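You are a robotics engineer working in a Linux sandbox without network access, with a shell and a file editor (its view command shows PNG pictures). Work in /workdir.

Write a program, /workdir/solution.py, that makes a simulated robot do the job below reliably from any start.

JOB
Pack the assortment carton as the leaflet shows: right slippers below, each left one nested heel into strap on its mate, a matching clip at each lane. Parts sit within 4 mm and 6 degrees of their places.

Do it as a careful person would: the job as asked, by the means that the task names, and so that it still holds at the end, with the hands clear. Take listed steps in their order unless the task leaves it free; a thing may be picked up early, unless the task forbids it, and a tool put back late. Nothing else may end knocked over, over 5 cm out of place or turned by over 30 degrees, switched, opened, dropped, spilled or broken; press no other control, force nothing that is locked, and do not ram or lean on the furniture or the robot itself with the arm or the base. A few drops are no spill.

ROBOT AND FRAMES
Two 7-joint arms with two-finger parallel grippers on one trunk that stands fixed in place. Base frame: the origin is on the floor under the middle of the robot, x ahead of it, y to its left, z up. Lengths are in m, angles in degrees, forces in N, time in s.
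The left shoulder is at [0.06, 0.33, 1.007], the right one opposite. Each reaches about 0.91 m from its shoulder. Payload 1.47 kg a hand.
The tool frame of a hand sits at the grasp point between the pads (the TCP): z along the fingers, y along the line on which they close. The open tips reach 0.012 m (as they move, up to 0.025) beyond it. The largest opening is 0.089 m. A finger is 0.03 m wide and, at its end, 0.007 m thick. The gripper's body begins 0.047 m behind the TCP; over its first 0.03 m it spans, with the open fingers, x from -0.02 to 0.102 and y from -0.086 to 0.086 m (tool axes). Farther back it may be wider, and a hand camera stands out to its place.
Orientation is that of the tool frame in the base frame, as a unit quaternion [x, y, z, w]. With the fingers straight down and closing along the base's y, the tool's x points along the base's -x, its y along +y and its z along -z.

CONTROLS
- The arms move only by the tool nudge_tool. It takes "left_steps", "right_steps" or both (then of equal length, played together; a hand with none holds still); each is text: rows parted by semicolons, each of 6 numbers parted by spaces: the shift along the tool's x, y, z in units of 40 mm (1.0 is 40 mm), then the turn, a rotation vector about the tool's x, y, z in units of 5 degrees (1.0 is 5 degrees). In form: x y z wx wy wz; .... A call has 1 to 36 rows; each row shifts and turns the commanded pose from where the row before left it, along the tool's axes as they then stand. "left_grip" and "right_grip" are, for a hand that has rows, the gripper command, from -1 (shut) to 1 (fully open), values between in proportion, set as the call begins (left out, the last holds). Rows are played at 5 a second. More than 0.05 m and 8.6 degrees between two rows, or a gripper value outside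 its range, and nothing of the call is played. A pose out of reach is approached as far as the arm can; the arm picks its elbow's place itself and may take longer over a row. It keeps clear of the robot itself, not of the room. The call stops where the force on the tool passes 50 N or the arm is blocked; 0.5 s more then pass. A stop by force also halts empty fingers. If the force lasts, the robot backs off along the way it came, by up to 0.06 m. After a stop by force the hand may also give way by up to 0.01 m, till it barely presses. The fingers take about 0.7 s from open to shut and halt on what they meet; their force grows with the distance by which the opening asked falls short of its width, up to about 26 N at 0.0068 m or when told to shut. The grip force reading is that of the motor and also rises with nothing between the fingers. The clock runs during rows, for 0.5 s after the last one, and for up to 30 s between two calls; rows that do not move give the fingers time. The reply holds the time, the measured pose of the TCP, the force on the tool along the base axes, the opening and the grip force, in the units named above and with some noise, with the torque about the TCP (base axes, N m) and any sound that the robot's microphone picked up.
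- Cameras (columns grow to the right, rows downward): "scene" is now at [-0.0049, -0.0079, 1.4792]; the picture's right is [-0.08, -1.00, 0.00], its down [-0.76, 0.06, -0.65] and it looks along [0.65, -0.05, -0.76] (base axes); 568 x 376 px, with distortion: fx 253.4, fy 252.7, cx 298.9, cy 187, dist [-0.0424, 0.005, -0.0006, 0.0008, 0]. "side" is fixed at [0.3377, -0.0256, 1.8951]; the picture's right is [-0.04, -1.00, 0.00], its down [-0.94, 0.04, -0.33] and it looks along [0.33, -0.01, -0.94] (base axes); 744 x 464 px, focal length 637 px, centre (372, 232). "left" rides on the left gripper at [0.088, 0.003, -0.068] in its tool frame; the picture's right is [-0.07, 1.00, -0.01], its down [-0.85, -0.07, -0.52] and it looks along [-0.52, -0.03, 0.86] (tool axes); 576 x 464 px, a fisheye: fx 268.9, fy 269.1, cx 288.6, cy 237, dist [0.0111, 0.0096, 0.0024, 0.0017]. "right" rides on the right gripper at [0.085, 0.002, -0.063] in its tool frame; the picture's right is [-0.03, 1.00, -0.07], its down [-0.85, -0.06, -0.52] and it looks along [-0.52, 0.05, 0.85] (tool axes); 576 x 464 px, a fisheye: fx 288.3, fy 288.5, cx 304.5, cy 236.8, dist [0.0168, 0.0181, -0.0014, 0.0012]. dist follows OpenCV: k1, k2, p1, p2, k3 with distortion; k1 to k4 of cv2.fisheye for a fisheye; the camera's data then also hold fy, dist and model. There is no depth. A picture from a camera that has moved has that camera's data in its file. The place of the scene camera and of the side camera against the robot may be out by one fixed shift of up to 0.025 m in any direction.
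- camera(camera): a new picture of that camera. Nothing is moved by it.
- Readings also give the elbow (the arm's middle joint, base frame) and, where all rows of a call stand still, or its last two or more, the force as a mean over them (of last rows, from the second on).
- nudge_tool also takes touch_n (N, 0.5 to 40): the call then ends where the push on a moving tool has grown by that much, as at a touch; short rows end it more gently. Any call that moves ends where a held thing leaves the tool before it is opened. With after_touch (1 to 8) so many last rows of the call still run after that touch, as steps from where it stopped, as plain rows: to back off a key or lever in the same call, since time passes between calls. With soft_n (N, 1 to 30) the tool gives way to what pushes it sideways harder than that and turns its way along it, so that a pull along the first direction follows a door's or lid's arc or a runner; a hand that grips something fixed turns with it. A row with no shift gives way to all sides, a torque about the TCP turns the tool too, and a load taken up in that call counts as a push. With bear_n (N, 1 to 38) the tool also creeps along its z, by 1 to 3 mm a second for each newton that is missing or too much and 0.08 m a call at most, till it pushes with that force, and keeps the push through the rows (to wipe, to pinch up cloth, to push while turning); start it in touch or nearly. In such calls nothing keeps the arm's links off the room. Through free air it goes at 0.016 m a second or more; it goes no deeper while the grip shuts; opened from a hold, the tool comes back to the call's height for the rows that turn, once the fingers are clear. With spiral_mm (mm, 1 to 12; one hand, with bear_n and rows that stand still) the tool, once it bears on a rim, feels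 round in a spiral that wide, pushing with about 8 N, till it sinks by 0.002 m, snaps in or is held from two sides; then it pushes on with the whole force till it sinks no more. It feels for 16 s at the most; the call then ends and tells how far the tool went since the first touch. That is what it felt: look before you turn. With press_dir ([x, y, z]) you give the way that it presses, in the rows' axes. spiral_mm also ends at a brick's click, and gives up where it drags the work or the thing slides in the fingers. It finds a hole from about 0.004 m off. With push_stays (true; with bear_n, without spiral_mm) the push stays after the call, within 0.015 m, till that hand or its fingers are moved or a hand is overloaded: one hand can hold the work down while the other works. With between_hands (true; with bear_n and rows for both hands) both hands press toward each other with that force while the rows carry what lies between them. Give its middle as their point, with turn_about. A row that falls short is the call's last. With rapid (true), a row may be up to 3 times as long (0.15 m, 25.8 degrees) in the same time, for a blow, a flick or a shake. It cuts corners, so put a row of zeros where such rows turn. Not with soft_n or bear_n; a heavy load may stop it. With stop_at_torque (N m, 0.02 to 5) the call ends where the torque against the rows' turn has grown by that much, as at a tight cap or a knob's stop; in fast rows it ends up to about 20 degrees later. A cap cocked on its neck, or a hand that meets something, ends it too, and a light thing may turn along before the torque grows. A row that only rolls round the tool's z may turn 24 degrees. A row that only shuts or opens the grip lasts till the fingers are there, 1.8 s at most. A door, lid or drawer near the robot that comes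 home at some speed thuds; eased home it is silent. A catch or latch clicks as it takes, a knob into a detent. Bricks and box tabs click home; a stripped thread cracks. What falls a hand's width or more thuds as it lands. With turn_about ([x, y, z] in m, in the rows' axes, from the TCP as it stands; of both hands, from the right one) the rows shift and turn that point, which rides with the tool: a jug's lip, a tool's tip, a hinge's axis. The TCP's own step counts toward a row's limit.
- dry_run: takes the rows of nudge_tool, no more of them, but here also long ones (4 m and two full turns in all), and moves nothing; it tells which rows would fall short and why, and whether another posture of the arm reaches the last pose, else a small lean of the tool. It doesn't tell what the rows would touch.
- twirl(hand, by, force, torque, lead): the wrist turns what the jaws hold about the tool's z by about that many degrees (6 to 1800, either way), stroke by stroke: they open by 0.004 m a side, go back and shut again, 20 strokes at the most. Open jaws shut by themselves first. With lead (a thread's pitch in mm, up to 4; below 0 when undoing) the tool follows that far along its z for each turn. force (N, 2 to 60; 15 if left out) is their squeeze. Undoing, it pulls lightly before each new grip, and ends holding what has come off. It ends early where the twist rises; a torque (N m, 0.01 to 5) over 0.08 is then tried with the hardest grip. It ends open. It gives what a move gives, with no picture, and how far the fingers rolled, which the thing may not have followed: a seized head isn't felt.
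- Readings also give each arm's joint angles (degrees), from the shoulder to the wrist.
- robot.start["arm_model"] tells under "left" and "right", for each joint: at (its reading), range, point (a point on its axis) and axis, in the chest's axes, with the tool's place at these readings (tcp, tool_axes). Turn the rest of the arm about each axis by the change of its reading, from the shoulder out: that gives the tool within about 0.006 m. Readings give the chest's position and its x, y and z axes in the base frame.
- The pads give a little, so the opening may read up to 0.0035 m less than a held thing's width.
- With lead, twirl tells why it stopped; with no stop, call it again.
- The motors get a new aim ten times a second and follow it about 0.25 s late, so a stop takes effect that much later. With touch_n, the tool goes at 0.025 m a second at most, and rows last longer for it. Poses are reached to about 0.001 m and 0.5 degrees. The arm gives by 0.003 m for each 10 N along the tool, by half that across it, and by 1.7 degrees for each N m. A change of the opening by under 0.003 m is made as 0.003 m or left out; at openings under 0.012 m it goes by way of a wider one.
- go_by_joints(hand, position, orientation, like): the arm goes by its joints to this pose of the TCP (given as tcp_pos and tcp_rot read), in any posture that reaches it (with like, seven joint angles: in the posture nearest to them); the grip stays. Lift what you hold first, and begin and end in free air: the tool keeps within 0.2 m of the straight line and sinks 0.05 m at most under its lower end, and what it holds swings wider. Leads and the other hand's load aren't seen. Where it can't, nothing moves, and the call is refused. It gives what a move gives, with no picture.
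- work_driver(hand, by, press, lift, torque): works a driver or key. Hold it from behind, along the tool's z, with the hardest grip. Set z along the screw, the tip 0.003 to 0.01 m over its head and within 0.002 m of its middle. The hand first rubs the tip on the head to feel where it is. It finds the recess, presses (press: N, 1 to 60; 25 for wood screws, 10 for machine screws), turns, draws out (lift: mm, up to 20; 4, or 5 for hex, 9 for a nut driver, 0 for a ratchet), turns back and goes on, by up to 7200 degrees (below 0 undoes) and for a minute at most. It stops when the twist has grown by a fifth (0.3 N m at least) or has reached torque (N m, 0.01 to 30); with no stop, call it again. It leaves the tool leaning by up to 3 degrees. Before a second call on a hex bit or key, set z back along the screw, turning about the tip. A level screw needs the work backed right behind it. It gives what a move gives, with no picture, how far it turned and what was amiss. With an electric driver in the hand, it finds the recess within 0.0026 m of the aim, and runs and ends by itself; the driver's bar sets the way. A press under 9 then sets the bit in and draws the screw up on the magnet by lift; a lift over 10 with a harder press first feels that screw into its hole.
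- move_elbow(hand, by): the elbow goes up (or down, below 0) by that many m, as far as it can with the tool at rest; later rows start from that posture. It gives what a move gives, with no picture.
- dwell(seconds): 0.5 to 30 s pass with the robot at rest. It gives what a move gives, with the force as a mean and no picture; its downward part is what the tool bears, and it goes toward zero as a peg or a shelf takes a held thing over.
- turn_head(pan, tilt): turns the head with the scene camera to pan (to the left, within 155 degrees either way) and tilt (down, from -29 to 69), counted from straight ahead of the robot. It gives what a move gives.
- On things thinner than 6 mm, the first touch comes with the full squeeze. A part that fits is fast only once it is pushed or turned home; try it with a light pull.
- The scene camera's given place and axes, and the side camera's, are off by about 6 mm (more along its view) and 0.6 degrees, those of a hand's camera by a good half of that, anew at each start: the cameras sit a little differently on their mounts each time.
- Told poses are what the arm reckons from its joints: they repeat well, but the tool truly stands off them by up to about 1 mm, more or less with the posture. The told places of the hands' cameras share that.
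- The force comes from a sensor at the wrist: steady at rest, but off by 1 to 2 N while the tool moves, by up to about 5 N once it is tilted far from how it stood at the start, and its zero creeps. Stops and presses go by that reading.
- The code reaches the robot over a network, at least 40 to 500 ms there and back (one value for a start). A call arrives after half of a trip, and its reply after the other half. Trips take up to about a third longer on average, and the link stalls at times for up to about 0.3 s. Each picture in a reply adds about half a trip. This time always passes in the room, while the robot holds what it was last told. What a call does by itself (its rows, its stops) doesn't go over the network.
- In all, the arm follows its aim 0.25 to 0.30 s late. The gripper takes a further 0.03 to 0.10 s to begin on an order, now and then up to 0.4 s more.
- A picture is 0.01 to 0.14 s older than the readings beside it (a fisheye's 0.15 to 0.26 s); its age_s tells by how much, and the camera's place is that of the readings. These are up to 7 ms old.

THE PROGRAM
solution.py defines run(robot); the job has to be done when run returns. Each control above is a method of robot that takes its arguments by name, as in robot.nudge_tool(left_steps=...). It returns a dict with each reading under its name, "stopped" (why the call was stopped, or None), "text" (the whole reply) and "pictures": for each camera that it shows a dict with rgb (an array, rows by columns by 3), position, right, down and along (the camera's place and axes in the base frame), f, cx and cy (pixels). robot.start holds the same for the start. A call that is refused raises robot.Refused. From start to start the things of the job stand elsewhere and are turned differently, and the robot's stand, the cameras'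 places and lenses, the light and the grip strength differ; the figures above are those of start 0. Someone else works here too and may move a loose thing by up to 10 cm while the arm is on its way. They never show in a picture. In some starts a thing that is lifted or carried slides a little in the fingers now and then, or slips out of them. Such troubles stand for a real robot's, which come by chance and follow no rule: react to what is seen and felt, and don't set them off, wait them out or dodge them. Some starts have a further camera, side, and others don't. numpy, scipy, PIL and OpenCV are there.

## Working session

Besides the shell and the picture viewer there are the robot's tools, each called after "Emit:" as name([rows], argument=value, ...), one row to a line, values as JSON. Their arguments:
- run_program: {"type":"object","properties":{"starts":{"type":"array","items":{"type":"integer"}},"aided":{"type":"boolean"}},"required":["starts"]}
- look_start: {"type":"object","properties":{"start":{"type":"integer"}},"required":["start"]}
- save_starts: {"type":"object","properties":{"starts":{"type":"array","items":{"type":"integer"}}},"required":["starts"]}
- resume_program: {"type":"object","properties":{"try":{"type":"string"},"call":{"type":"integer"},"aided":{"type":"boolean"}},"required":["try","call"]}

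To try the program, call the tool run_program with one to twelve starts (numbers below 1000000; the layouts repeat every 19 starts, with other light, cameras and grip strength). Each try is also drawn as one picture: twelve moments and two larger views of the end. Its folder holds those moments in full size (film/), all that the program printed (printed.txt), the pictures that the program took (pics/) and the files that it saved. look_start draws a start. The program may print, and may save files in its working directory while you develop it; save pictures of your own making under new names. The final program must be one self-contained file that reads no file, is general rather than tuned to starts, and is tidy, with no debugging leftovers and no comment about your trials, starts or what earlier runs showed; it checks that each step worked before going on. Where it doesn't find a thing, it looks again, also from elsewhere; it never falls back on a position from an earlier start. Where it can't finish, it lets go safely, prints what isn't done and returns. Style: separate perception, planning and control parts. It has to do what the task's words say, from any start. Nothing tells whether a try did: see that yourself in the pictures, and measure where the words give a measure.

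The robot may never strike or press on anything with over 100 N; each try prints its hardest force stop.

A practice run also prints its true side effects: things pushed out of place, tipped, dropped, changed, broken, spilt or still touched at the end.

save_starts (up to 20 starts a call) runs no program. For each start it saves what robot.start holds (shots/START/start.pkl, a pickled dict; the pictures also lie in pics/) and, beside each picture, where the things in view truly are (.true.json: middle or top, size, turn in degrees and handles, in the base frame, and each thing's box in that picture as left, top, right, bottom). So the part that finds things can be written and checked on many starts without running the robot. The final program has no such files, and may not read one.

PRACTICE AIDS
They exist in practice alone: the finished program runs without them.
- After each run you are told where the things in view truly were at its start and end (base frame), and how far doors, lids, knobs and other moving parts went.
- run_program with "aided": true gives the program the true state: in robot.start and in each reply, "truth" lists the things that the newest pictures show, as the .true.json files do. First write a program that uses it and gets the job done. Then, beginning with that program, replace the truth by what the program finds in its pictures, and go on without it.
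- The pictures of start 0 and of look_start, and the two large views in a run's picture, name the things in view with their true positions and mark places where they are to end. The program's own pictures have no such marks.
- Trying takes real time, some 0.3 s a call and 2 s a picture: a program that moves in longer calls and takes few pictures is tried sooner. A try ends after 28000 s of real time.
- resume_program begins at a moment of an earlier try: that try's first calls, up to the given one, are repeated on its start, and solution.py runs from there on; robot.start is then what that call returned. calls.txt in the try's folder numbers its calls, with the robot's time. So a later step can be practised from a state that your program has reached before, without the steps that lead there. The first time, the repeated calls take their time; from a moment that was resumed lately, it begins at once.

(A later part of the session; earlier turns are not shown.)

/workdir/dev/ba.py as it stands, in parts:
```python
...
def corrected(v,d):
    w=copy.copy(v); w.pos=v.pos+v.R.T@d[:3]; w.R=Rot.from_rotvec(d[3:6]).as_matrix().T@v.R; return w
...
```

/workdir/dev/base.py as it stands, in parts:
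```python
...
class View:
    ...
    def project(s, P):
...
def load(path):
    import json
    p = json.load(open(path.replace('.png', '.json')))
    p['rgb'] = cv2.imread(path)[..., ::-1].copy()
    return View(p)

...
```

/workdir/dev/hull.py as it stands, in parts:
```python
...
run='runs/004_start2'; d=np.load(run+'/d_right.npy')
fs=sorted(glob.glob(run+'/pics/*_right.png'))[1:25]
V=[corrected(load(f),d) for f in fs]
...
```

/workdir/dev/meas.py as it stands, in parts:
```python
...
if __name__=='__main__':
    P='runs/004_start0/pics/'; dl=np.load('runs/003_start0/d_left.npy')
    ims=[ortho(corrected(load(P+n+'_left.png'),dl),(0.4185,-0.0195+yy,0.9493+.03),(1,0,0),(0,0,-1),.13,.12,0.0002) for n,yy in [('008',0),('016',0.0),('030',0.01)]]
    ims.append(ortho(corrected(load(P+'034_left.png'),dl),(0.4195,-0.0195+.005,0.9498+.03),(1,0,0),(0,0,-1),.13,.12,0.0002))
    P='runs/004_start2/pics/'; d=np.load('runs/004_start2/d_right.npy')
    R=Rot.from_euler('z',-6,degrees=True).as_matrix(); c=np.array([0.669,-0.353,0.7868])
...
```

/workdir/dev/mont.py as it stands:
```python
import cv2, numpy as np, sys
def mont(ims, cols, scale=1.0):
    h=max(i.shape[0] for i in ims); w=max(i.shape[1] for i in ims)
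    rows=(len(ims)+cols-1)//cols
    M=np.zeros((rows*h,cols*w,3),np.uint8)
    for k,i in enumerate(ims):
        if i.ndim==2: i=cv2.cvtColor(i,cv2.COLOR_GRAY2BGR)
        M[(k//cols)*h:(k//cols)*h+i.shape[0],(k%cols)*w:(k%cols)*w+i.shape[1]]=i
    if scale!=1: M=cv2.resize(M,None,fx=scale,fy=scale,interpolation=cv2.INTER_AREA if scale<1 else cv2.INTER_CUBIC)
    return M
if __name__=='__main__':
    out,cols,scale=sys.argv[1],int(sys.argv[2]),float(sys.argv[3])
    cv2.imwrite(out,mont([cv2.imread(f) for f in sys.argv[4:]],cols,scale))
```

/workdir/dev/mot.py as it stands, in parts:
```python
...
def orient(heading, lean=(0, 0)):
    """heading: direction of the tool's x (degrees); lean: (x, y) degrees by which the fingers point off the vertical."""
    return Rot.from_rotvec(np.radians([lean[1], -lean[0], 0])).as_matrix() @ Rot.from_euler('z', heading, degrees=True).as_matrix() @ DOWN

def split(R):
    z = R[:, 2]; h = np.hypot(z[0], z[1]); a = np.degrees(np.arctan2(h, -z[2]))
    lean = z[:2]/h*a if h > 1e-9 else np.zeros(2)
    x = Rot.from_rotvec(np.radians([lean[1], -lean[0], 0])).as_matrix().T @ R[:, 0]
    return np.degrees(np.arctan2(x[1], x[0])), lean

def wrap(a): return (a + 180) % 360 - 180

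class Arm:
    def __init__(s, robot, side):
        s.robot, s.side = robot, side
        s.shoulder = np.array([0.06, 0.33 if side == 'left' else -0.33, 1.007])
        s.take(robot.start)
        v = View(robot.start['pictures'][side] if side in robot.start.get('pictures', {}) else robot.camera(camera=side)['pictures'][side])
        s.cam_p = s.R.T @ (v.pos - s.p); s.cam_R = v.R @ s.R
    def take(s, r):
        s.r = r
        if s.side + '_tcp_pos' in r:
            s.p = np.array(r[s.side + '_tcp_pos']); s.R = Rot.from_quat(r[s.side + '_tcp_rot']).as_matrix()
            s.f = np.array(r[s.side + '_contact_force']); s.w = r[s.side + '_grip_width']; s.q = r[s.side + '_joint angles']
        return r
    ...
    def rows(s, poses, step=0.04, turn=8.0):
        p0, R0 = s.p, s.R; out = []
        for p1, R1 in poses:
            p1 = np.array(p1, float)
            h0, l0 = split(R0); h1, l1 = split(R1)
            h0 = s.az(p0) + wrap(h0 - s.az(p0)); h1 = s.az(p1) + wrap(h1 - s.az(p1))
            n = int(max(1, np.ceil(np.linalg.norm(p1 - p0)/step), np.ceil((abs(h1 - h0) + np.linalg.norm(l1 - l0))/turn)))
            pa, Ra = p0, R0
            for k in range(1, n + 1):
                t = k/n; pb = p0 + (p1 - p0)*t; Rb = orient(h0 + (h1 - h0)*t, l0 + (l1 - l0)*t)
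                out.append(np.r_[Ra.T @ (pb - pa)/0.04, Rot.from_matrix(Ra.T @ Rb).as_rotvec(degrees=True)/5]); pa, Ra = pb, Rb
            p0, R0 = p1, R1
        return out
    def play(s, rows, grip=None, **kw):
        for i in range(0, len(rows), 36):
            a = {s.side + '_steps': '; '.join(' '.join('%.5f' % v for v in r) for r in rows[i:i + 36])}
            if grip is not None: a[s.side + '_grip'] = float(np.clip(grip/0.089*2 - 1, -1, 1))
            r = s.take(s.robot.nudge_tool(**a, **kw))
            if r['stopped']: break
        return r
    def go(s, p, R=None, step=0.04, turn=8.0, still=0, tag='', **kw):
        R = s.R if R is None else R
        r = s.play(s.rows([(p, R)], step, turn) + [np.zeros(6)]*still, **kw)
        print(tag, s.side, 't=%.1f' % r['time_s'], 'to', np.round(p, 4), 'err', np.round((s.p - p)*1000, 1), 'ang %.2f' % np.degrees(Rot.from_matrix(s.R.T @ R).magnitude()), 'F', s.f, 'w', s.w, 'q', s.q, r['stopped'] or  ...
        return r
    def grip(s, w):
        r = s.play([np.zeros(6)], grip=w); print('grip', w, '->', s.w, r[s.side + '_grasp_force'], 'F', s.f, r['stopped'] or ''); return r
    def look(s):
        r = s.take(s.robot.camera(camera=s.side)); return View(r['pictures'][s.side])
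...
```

View /workdir/v/a.png

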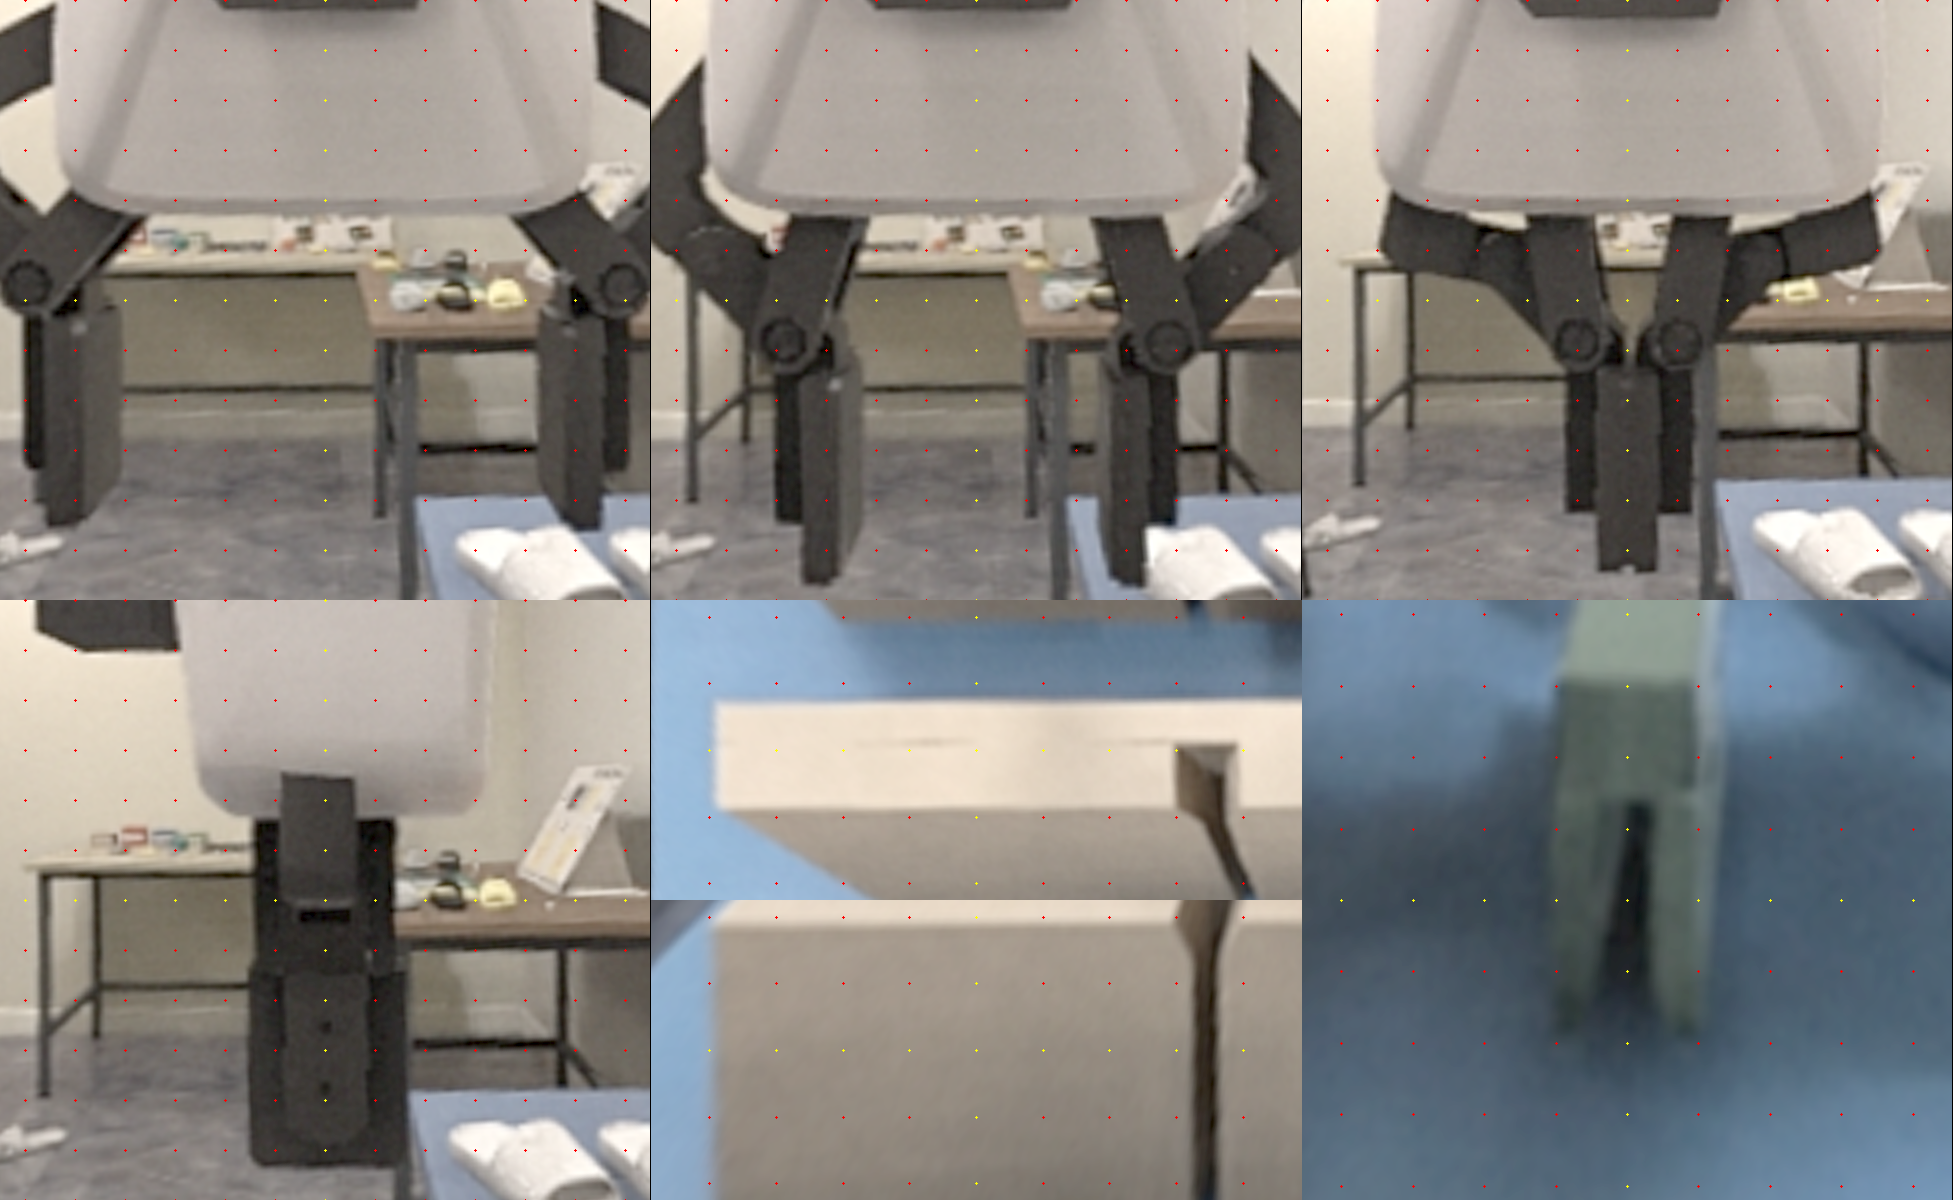

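View /workdir/v/b.png

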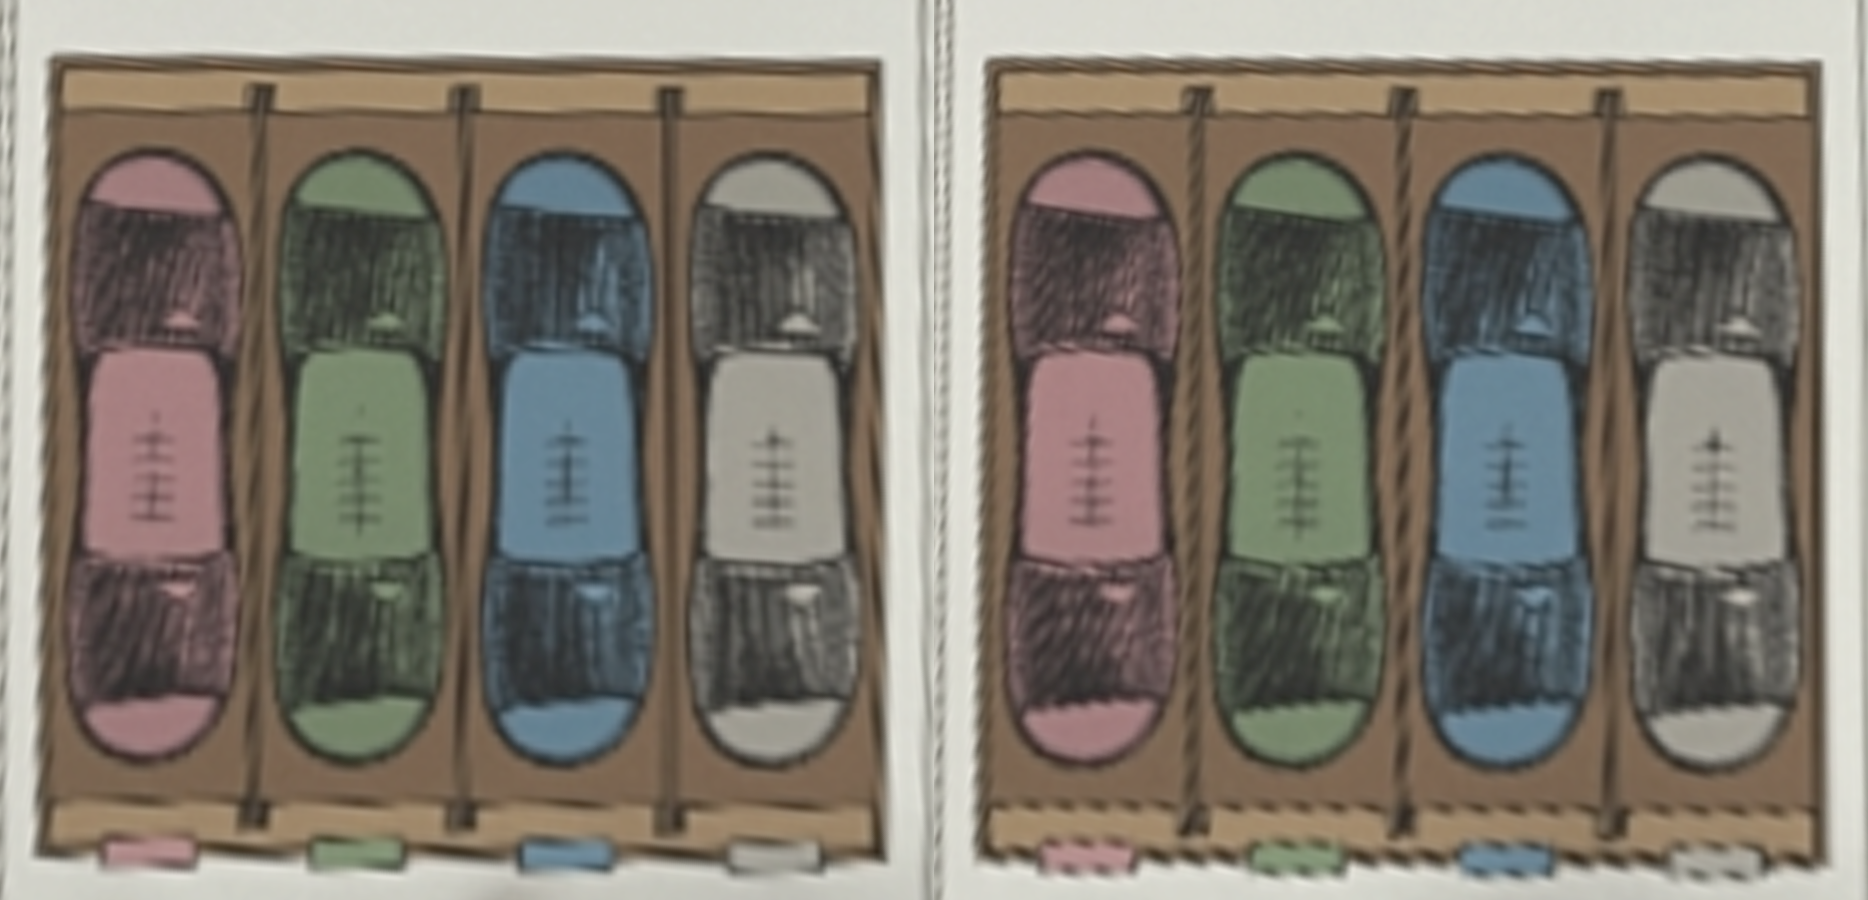

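```bash
cd /workdir && cat > dev/cart0.py <<'E'
from ba import *
from mont import mont
def profiles(v,P,T,reach):
    p=v.project(P); t=v.project(P+T*1e-3)-p; n=np.stack([t[:,1],-t[:,0]],1); n/=np.linalg.norm(n,axis=1,keepdims=True)
    d=np.arange(-reach-.5,reach+.51,.5); q=(p[:,None]+d[None,:,None]*n[:,None]).astype(np.float32)
    c=cv2.remap(v.img,q[...,0],q[...,1],cv2.INTER_CUBIC)
    g=np.linalg.norm(c[:,2:]-c[:,:-2],axis=2)
    ok=(p[:,0]>8)&(p[:,0]<568)&(p[:,1]>8)&(p[:,1]<400)&(c.max(2).min(1)>25)
    return p,n,d[1:-1],g,ok
def rim(x):
    a,b=x[4]/2,x[5]/2; u=np.linspace(-.97,.97,50); o=np.ones_like(u)
    P=np.concatenate([np.c_[a*o,b*u],np.c_[-a*o,b*u],np.c_[a*u,b*o],np.c_[a*u,-b*o]]); T=np.repeat([[0,1,0],[0,-1,0],[-1,0,0],[1,0,0]],50,0)
    R=Rot.from_euler('z',x[3],degrees=True).as_matrix()
    return (np.c_[P,0*P[:,0]]@R.T+x[:3])*1e-3,T@R.T
for run,x0 in (('runs/004_start0',[700,-40,802,-2,286,298]),('runs/004_start2',[700,-110,808,-5,294,306])):
    d=np.load(run+'/d_right.npy'); V=[load(f) for f in sorted(glob.glob(run+'/pics/*_right.png'))[-6:]]
    for v in V: v.img=cv2.GaussianBlur(v.rgb.astype(np.float32),(0,0),.6)
    # coarse from the brown mask
    v=corrected(V[0],d); a=v.rgb.astype(int); x=np.array(x0,float); best=-1
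    B=cv2.GaussianBlur(((a[...,0]-a[...,2])>5).astype(np.float32),(0,0),1.5)
    for dx in range(-30,31,2):
      for dy in range(-30,31,2):
        for yw in range(-6,7):
            y=np.array(x0,float)+[dx,dy,0,yw,0,0]; s=0
            for k,sg in((-5,1),(5,-1)):
                p=v.project(rim(y+[0,0,0,0,k,k])[0][::3]).astype(int).clip(0,[575,463]); s+=sg*B[p[:,1],p[:,0]].sum()
            if s>best: best,x=s,y
    x=np.r_[x,d[:3]*1e3,np.degrees(d[3:])]
    for free in (6,12):
      for reach in (6,4,3,2,2):
        obs=[]; P,T=rim(x)
        for v in V:
            p,n,dd,g,ok=profiles(corrected(v,np.r_[x[6:9]*1e-3,np.radians(x[9:])]),P,T,reach)
            q=(p[:,None]+np.r_[dd[0]-.5,dd,dd[-1]+.5][None,:,None]*n[:,None]).astype(np.float32); c=cv2.remap(v.img,q[...,0],q[...,1],cv2.INTER_CUBIC); c=c[...,0]-c[...,2]; g=abs(c[:,2:]-c[:,:-2])
            w=(g/(g.max(1,keepdims=True)+1e-9))**6+1e-9; obs.append(((p+n*((w*dd).sum(1)/w.sum(1))[:,None]),n,ok&(g.max(1)>10)))
        def res(y):
            y=np.r_[y,x[free:]]; P,_=rim(y)
            return np.concatenate([((corrected(v,np.r_[y[6:9]*1e-3,np.radians(y[9:])]).project(P)-q)*n).sum(1)[ok] for v,(q,n,ok) in zip(V,obs)])
        r=least_squares(res,x[:free],loss='cauchy',f_scale=.5); x[:free]=r.x
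      print(run,np.round(x,2),len(r.fun),np.median(abs(r.fun)))
E
python3 dev/cart0.py
```

```text
runs/004_start0 [ 6.8812e+02 -4.5940e+01  8.0471e+02 -1.3900e+00  2.8009e+02  2.9754e+02
 -2.4100e+00  1.0100e+00 -7.3000e-01  1.8000e-01 -1.0000e-02  8.0000e-02] 735 0.1167409306482702
runs/004_start0 [ 6.8814e+02 -4.5920e+01  8.0465e+02 -1.3800e+00  2.8017e+02  2.9766e+02
 -2.1500e+00  1.0200e+00 -7.4000e-01  1.9000e-01 -7.0000e-02  5.0000e-02] 736 0.09984671294301808
runs/004_start2 [ 6.9572e+02 -9.4080e+01  8.0974e+02 -5.8700e+00  2.8921e+02  3.1268e+02
 -9.3000e-01  1.9100e+00  5.6000e-01 -5.0000e-02  3.6000e-01 -3.7000e-01] 488 0.16524408302851173
runs/004_start2 [ 6.9591e+02 -9.4820e+01  8.0863e+02 -5.7500e+00  2.9031e+02  3.1549e+02
 -1.1800e+00  1.6600e+00  8.0000e-01 -1.0000e-02  3.9000e-01 -4.7000e-01] 488 0.12546892105741253
```

Emit:
save_starts(starts=[19,20,21,38,57,1000,1001,54321])

```text
shots/19: start.pkl, pics/000_scene.true.json, pics/000_right.true.json, pics/000_left.true.json, pics/000_side.true.json
shots/20: start.pkl, pics/000_scene.true.json, pics/000_right.true.json, pics/000_left.true.json, pics/000_side.true.json
shots/21: start.pkl, pics/000_scene.true.json, pics/000_right.true.json, pics/000_left.true.json, pics/000_side.true.json
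shots/38: start.pkl, pics/000_scene.true.json, pics/000_right.true.json, pics/000_left.true.json, pics/000_side.true.json
shots/57: start.pkl, pics/000_scene.true.json, pics/000_right.true.json, pics/000_left.true.json, pics/000_side.true.json
shots/1000: start.pkl, pics/000_scene.true.json, pics/000_right.true.json, pics/000_left.true.json, pics/000_side.true.json
shots/1001: start.pkl, pics/000_scene.true.json, pics/000_right.true.json, pics/000_left.true.json, pics/000_side.true.json
shots/54321: start.pkl, pics/000_scene.true.json, pics/000_right.true.json, pics/000_left.true.json, pics/000_side.true.json
```

```bash
cd /workdir && python3 - <<'E'
import json,glob
for s in [0,19,38,57,1,20,2,21,1000,1001,54321]:
    T={}
    for f in glob.glob(f'shots/{s}/pics/*.true.json'):
        for t in json.load(open(f))['things']:
            T[(t['name'],tuple(t['centre']))]=t
    print(s,[t['size'][0] for t in T.values() if 'piece' in t['name']][0],' '.join('%s(%d,%d,%d%s)'%(''.join(w[0] for w in k[0].split()[-3:]),k[1][0]*1000,k[1][1]*1000,T[k]['yaw'],',T' if T[k]['tilt'] else '') for k in sorted(T)))
E
python3 dev/mont.py v/a.png 4 0.64 shots/{19,38,57,20,21,1000,1001,54321}/pics/000_side.png
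```

```text
0 0.29 bsc(767,-336,2) cd(707,156,170) cd(712,182,170) cd(717,208,170) gsc(519,-340,-4) psc(712,-343,15) sep(679,-291,3) sep(682,-245,-1) bls(567,353,-17) brs(723,-505,178) gls(665,340,-1) grs(831,-468,14) pls(743,322,169) prs(841,352,7) wls(538,-449,-23) wrs(633,-444,-12)
19 0.29 bsc(767,-336,2) cd(707,156,170) cd(712,182,170) cd(717,208,170) gsc(519,-340,-4) psc(712,-343,15) sep(679,-291,3) sep(682,-245,-1) bls(567,353,-17) brs(723,-505,178) gls(665,340,-1) grs(831,-468,14) pls(743,322,169) prs(841,352,7) wls(538,-449,-23) wrs(633,-444,-12)
38 0.29 bsc(767,-336,2) cd(707,156,170) cd(712,182,170) cd(717,208,170) gsc(519,-340,-4) psc(712,-343,15) sep(679,-291,3) sep(682,-245,-1) bls(567,353,-17) brs(723,-505,178) gls(665,340,-1) grs(831,-468,14) pls(743,322,169) prs(841,352,7) wls(538,-449,-23) wrs(633,-444,-12)
57 0.29 bsc(767,-336,2) cd(707,156,170) cd(712,182,170) cd(717,208,170) gsc(519,-340,-4) psc(712,-343,15) sep(679,-291,3) sep(682,-245,-1) bls(567,353,-17) brs(723,-505,178) gls(665,340,-1) grs(831,-468,14) pls(743,322,169) prs(841,352,7) wls(538,-449,-23) wrs(633,-444,-12)
1 0.285 bsc(871,-282,20) cd(741,109,173) cd(744,135,173) cd(747,161,173) gsc(679,-375,143) psc(616,-371,175) sep(637,-324,-14) sep(679,-256,-7) bls(603,-472,-178) brs(693,350,6) gls(682,-480,8) grs(873,260,-45) pls(773,315,174) prs(795,-506,138) wls(521,-452,6) wrs(592,278,175)
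20 0.285 bsc(871,-282,20) cd(741,109,173) cd(744,135,173) cd(747,161,173) gsc(679,-375,143) psc(616,-371,175) sep(637,-324,-14) sep(679,-256,-7) bls(603,-472,-178) brs(693,350,6) gls(682,-480,8) grs(873,260,-45) pls(773,315,174) prs(795,-506,138) wls(521,-452,6) wrs(592,278,175)
2 0.298 bsc(619,-402,-174) cd(711,69,175) cd(730,114,172) cd(734,141,172) gsc(567,-396,-20) psc(769,-398,11) sep(664,-294,-6) sep(669,-353,-6) bls(684,285,171) brs(599,-505,-179) gls(585,276,-14) grs(706,-503,173) pls(774,267,-178) prs(507,-512,-17) wls(880,245,13) wrs(925,-391,-33)
21 0.298 bsc(619,-402,-174) cd(711,69,175) cd(730,114,172) cd(734,141,172) gsc(567,-396,-20) psc(769,-398,11) sep(664,-294,-6) sep(669,-353,-6) bls(684,285,171) brs(599,-505,-179) gls(585,276,-14) grs(706,-503,173) pls(774,267,-178) prs(507,-512,-17) wls(880,245,13) wrs(925,-391,-33)
1000 0.287 bsc(731,-273,-25) cd(633,277,-180) cd(654,224,-180) cd(654,251,-180) gsc(622,-280,-5) psc(892,-186,-2) sep(687,-180,5) sep(727,-216,1) bls(774,-369,3) brs(675,-378,-171) gls(834,453,-165) grs(891,-332,6) pls(542,435,-149) prs(590,-376,-179) wls(747,416,-180) wrs(641,410,177)
1001 0.302 bsc(766,-473,-6) cd(730,69,174) cd(733,96,174) cd(736,124,174) gsc(522,-415,-20) psc(717,-488,2) sep(604,-391,-10) sep(652,-333,-6) bls(784,228,-12) brs(910,262,153) gls(655,-588,1) grs(577,-567,6) pls(483,-551,160) prs(613,289,-1) wls(701,244,3) wrs(896,-485,-32)
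54321 0.29 bsc(767,-336,2) cd(707,156,170) cd(712,182,170) cd(717,208,170) gsc(519,-340,-4) psc(712,-343,15) sep(679,-291,3) sep(682,-245,-1) bls(567,353,-17) brs(723,-505,178) gls(665,340,-1) grs(831,-468,14) pls(743,322,169) prs(841,352,7) wls(538,-449,-23) wrs(633,-444,-12)
```

View /workdir/v/a.png

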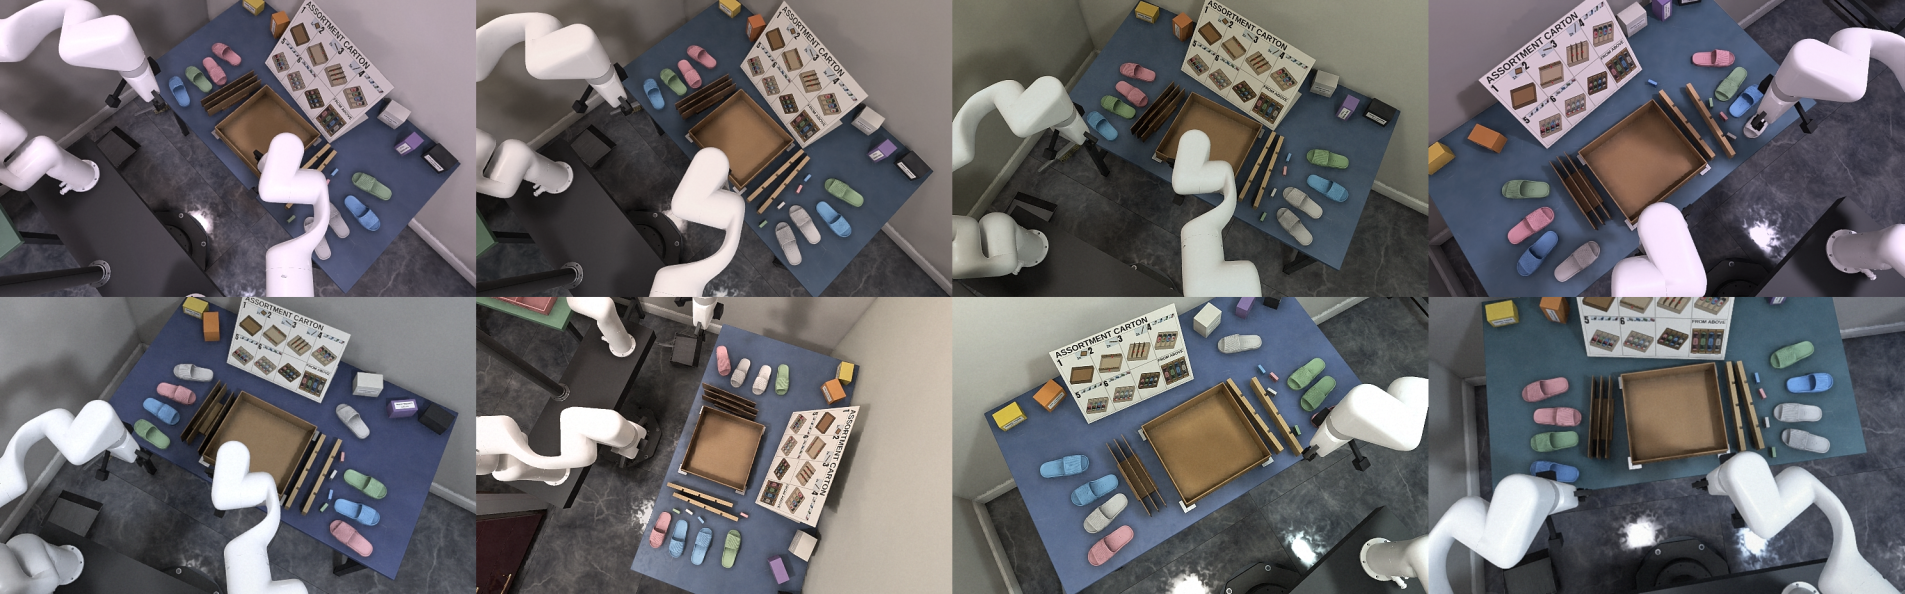

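```bash
cd /workdir
python3 - <<'E'
s=open('dev/mot.py').read()
s=s.replace("def wrap(a)","LOG = open('log.txt', 'w')\ndef log(*a): print(*a, file=LOG, flush=True)\ndef ext(w): return 0.012 + np.sqrt(0.055**2 - (w/2 - 0.009)**2) - 0.04207\ndef wrap(a)")
s=s.replace("print(tag","log(tag").replace("print('grip'","log('grip'")
s=s.replace("s.take(robot.start)\n","s.take(robot.start if side + '_tcp_pos' in robot.start else robot.dwell(seconds=0.5)); s.cp, s.cR = s.p, s.R\n")
s=s.replace("p0, R0 = s.p, s.R; out","p0, R0 = s.cp, s.cR; out")
s=s.replace("            if r['stopped']: break\n","            for q in rows[i:i + 36]: s.cp = s.cp + s.cR @ q[:3]*0.04; s.cR = s.cR @ Rot.from_rotvec(q[3:]*5, degrees=True).as_matrix()\n            if r['stopped']:\n                s.cp, s.cR = s.p, s.R; break\n")
s=s.replace("R = s.R if R is None","R = s.cR if R is None")
s=s.replace("'q', s.q, r['stopped'] or '', r.get('sound', ''))","'q', np.round(s.q).astype(int), (r['stopped'] or '')[:90], {k: v for k, v in r.items() if not k.startswith(('left', 'right', 'chest', 'head', 'truth', 'pictures', 'text', 'time', 'stopped'))} or '')")
open('dev/mot.py','w').write(s)
E
cat > dev/ex3h.py <<'E'

Z = np.array([0, 0, 1.0]); TZ = 0.736; CY = -1.39
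CR = Rot.from_euler('z', CY, degrees=True).as_matrix()
def C(x, y, z): return np.array([0.6881, -0.0459, TZ]) + CR @ np.array([x, y, z])*1e-3
def CO(h, lx=0, ly=0): return CR @ orient(h, (lx, ly))
def truth(robot, key=None):
    T = robot.camera(camera='side')['truth']
    for t in T:
        if key and key in t['name']: log('   T', t['name'], np.round(CR.T @ (t['centre'] - C(0, 0, 0))*1e3, 1), t['yaw'] - CY, t['tilt'], t['foot_top_z'])
    return T
def tip(A, P, O, w, off=0.0, **kw):
    return A.go(P - O[:, 2]*ext(w) - O[:, 1]*off, O, **kw)
E
cat > dev/ex3.py <<'E'

def run(robot):
    np.set_printoptions(suppress=True, linewidth=200)
    L, R = Arm(robot, 'left'), Arm(robot, 'right')
    T = truth(robot)
    L.go((0.45, 0.4, 1.0), orient(0, (0, 0)), still=2)
    R.go((0.5, -0.3, 1.0), orient(0, (0, 0)), still=2)
    tip(R, C(-30, 0, 120), CO(0), 0, grip=0.0, still=2); tip(R, C(-30, 0, 12), CO(0), 0, still=2)
    r = tip(R, C(-30, 0, -5), CO(0), 0, touch_n=3, step=0.001, tag='floor'); log(R.p, r['text'][:300])
    tip(R, C(-30, 0, 130), CO(0), 0)
    for t, yaw, x in zip([t for t in T if 'piece' in t['name']], (-90, 90), (20, -95)):
        c = np.array(t['centre']); O = orient(t['yaw'])
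        tip(R, c + Z*0.1, O, 0.015, grip=0.025, still=2); R.look()
        tip(R, c + Z*0.0, O, 0.015, touch_n=6); R.grip(0)
        tip(R, c + Z*0.1, O, 0.015, still=3, tag='lifted'); R.look()
        tip(R, C(x, 0, 120), CO(yaw - 10), 0.015, still=2); R.look()
        tip(R, C(x, 0, 40), CO(yaw - 10), 0.015, touch_n=6)
        tip(R, C(x, 0, 40), CO(yaw), 0.015, turn=2, still=2, tag='turned')
        if yaw > 0: x = -111; tip(R, C(x, 0, 40), CO(yaw), 0.015, touch_n=6)
        tip(R, C(x, 0, 22), CO(yaw), 0.015, touch_n=4, step=0.002, tag='down'); log(R.p)
        R.grip(0.022); R.go(R.cp + Z*0.07); truth(robot, 'piece')
        if yaw < 0:
            O = CO(90, 30); tip(R, C(x - 30, 0, 100), O, 0, grip=0); tip(R, C(x - 30, 0, 9), O, 0, touch_n=4)
            for xx in (30, 60, 90, 120):
                tip(R, C(xx, 0, 9), O, 0, touch_n=5, tag='push'); truth(robot, 'piece')
            R.look(); R.go(R.cp - CR[:, 0]*0.01); R.go(R.cp + Z*0.12 - CR[:, 0]*0.1)
        else:
            O = CO(0); tip(R, C(x + 32, 0, 100), O, 0.07, grip=0.07); tip(R, C(x + 32, 0, 6), O, 0.07, touch_n=4)
            tip(R, C(-112, 0, 6), O, 0.07, touch_n=5, step=0.002, tag='pull'); log(CR.T @ (R.p - C(0, 0, 0)))
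            R.go(R.cp + CR[:, 0]*0.01); R.go(R.cp + Z*0.12)
    R.go((0.45, -0.4, 1.0), orient(0, (0, 0)), still=2); truth(robot, 'piece')
    for t, y in zip([t for t in T if 'divider' in t['name']], (-73.3, 0, 73.3)):
        c = np.array(t['centre']); O = Rot.from_euler('z', t['yaw'] - 180, degrees=True).as_matrix() @ orient(0, (25, 0))
        tip(L, c + Z*0.08, O, 0.003, grip=0.016, still=2); L.look()
        tip(L, c + Z*0.008, O, 0.003, touch_n=6); L.grip(0)
        tip(L, c + Z*0.04, O, 0.003, step=0.005, still=3, tag='lifted'); tip(L, c + Z*0.1, O, 0.003)
        tip(L, C(0, y, 130), CO(0, 25), 0.003, still=2)
        tip(L, C(0, y, 95), CO(0, 25), 0.003, still=2); L.look()
        tip(L, C(0, y, 36), CO(0, 25), 0.003, touch_n=8, step=0.003, tag='insert'); log(L.p)
        L.grip(0.016); L.go(L.cp + Z*0.07)
    L.go((0.45, 0.4, 1.0), orient(0, (0, 0)), still=2); truth(robot, 'd ')
    R.go((0.66, -0.04, 0.95), orient(0, (31, 0)), grip=0.089, still=2); R.look()
E
cat dev/base.py dev/mot.py dev/ex3h.py dev/ex3.py > solution.py
```

```text
(no output)
```

Emit:
run_program(starts=[0], aided=true)

```text
start 0: the program ran to its end; ended at 203 s after 96 calls; force stops 0; side effects: none; picture: runs/006_start0/film.png
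truly, at the start (base frame, m): slotted end piece middle [0.682, -0.245, 0.759], turned -1.0 degrees; slotted end piece middle [0.679, -0.291, 0.759], turned 3.0 degrees; card divider middle [0.717, 0.208, 0.77], turned 170.0 degrees; card divider middle [0.712, 0.182, 0.77], turned 170.0 degrees; card divider middle [0.707, 0.156, 0.77], turned 170.0 degrees; small pink right-foot slipper middle [0.841, 0.352, 0.759], turned 7.0 degrees; small pink left-foot slipper middle [0.743, 0.322, 0.759], turned 169.0 degrees; pink size clip middle [0.712, -0.343, 0.749], turned 15.0 degrees; small green right-foot slipper middle [0.831, -0.468, 0.759], turned 14.0 degrees; small green left-foot slipper middle [0.665, 0.34, 0.759], turned -1.0 degrees; green size clip middle [0.519, -0.34, 0.749], turned -4.0 degrees; small blue right-foot slipper middle [0.723, -0.505, 0.759], turned 178.0 degrees; small blue left-foot slipper middle [0.567, 0.353, 0.759], turned -17.0 degrees; blue size clip middle [0.767, -0.336, 0.749], turned 2.0 degrees; small white right-foot slipper middle [0.633, -0.444, 0.759], turned -12.0 degrees; small white left-foot slipper middle [0.538, -0.449, 0.759], turned -23.0 degrees
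truly, at the end (base frame, m): slotted end piece middle [0.8, -0.05, 0.748], turned -91.0 degrees; slotted end piece middle [0.578, -0.064, 0.797], turned 88.0 degrees; card divider middle [0.684, -0.076, 0.797], turned 176.0 degrees; card divider middle [0.687, -0.006, 0.788], turned 178.0 degrees; card divider middle [0.687, 0.066, 0.778], turned 178.0 degrees; small pink right-foot slipper middle [0.841, 0.352, 0.759], turned 7.0 degrees; small pink left-foot slipper middle [0.743, 0.322, 0.759], turned 169.0 degrees; pink size clip middle [0.712, -0.343, 0.749], turned 15.0 degrees; small green right-foot slipper middle [0.831, -0.468, 0.759], turned 14.0 degrees; small green left-foot slipper middle [0.665, 0.34, 0.759], turned -1.0 degrees; green size clip middle [0.519, -0.34, 0.749], turned -4.0 degrees; small blue right-foot slipper middle [0.723, -0.505, 0.759], turned 178.0 degrees; small blue left-foot slipper middle [0.567, 0.353, 0.759], turned -17.0 degrees; blue size clip middle [0.767, -0.336, 0.749], turned 2.0 degrees; small white right-foot slipper middle [0.633, -0.444, 0.759], turned -12.0 degrees; small white left-foot slipper middle [0.538, -0.449, 0.759], turned -23.0 degrees
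```

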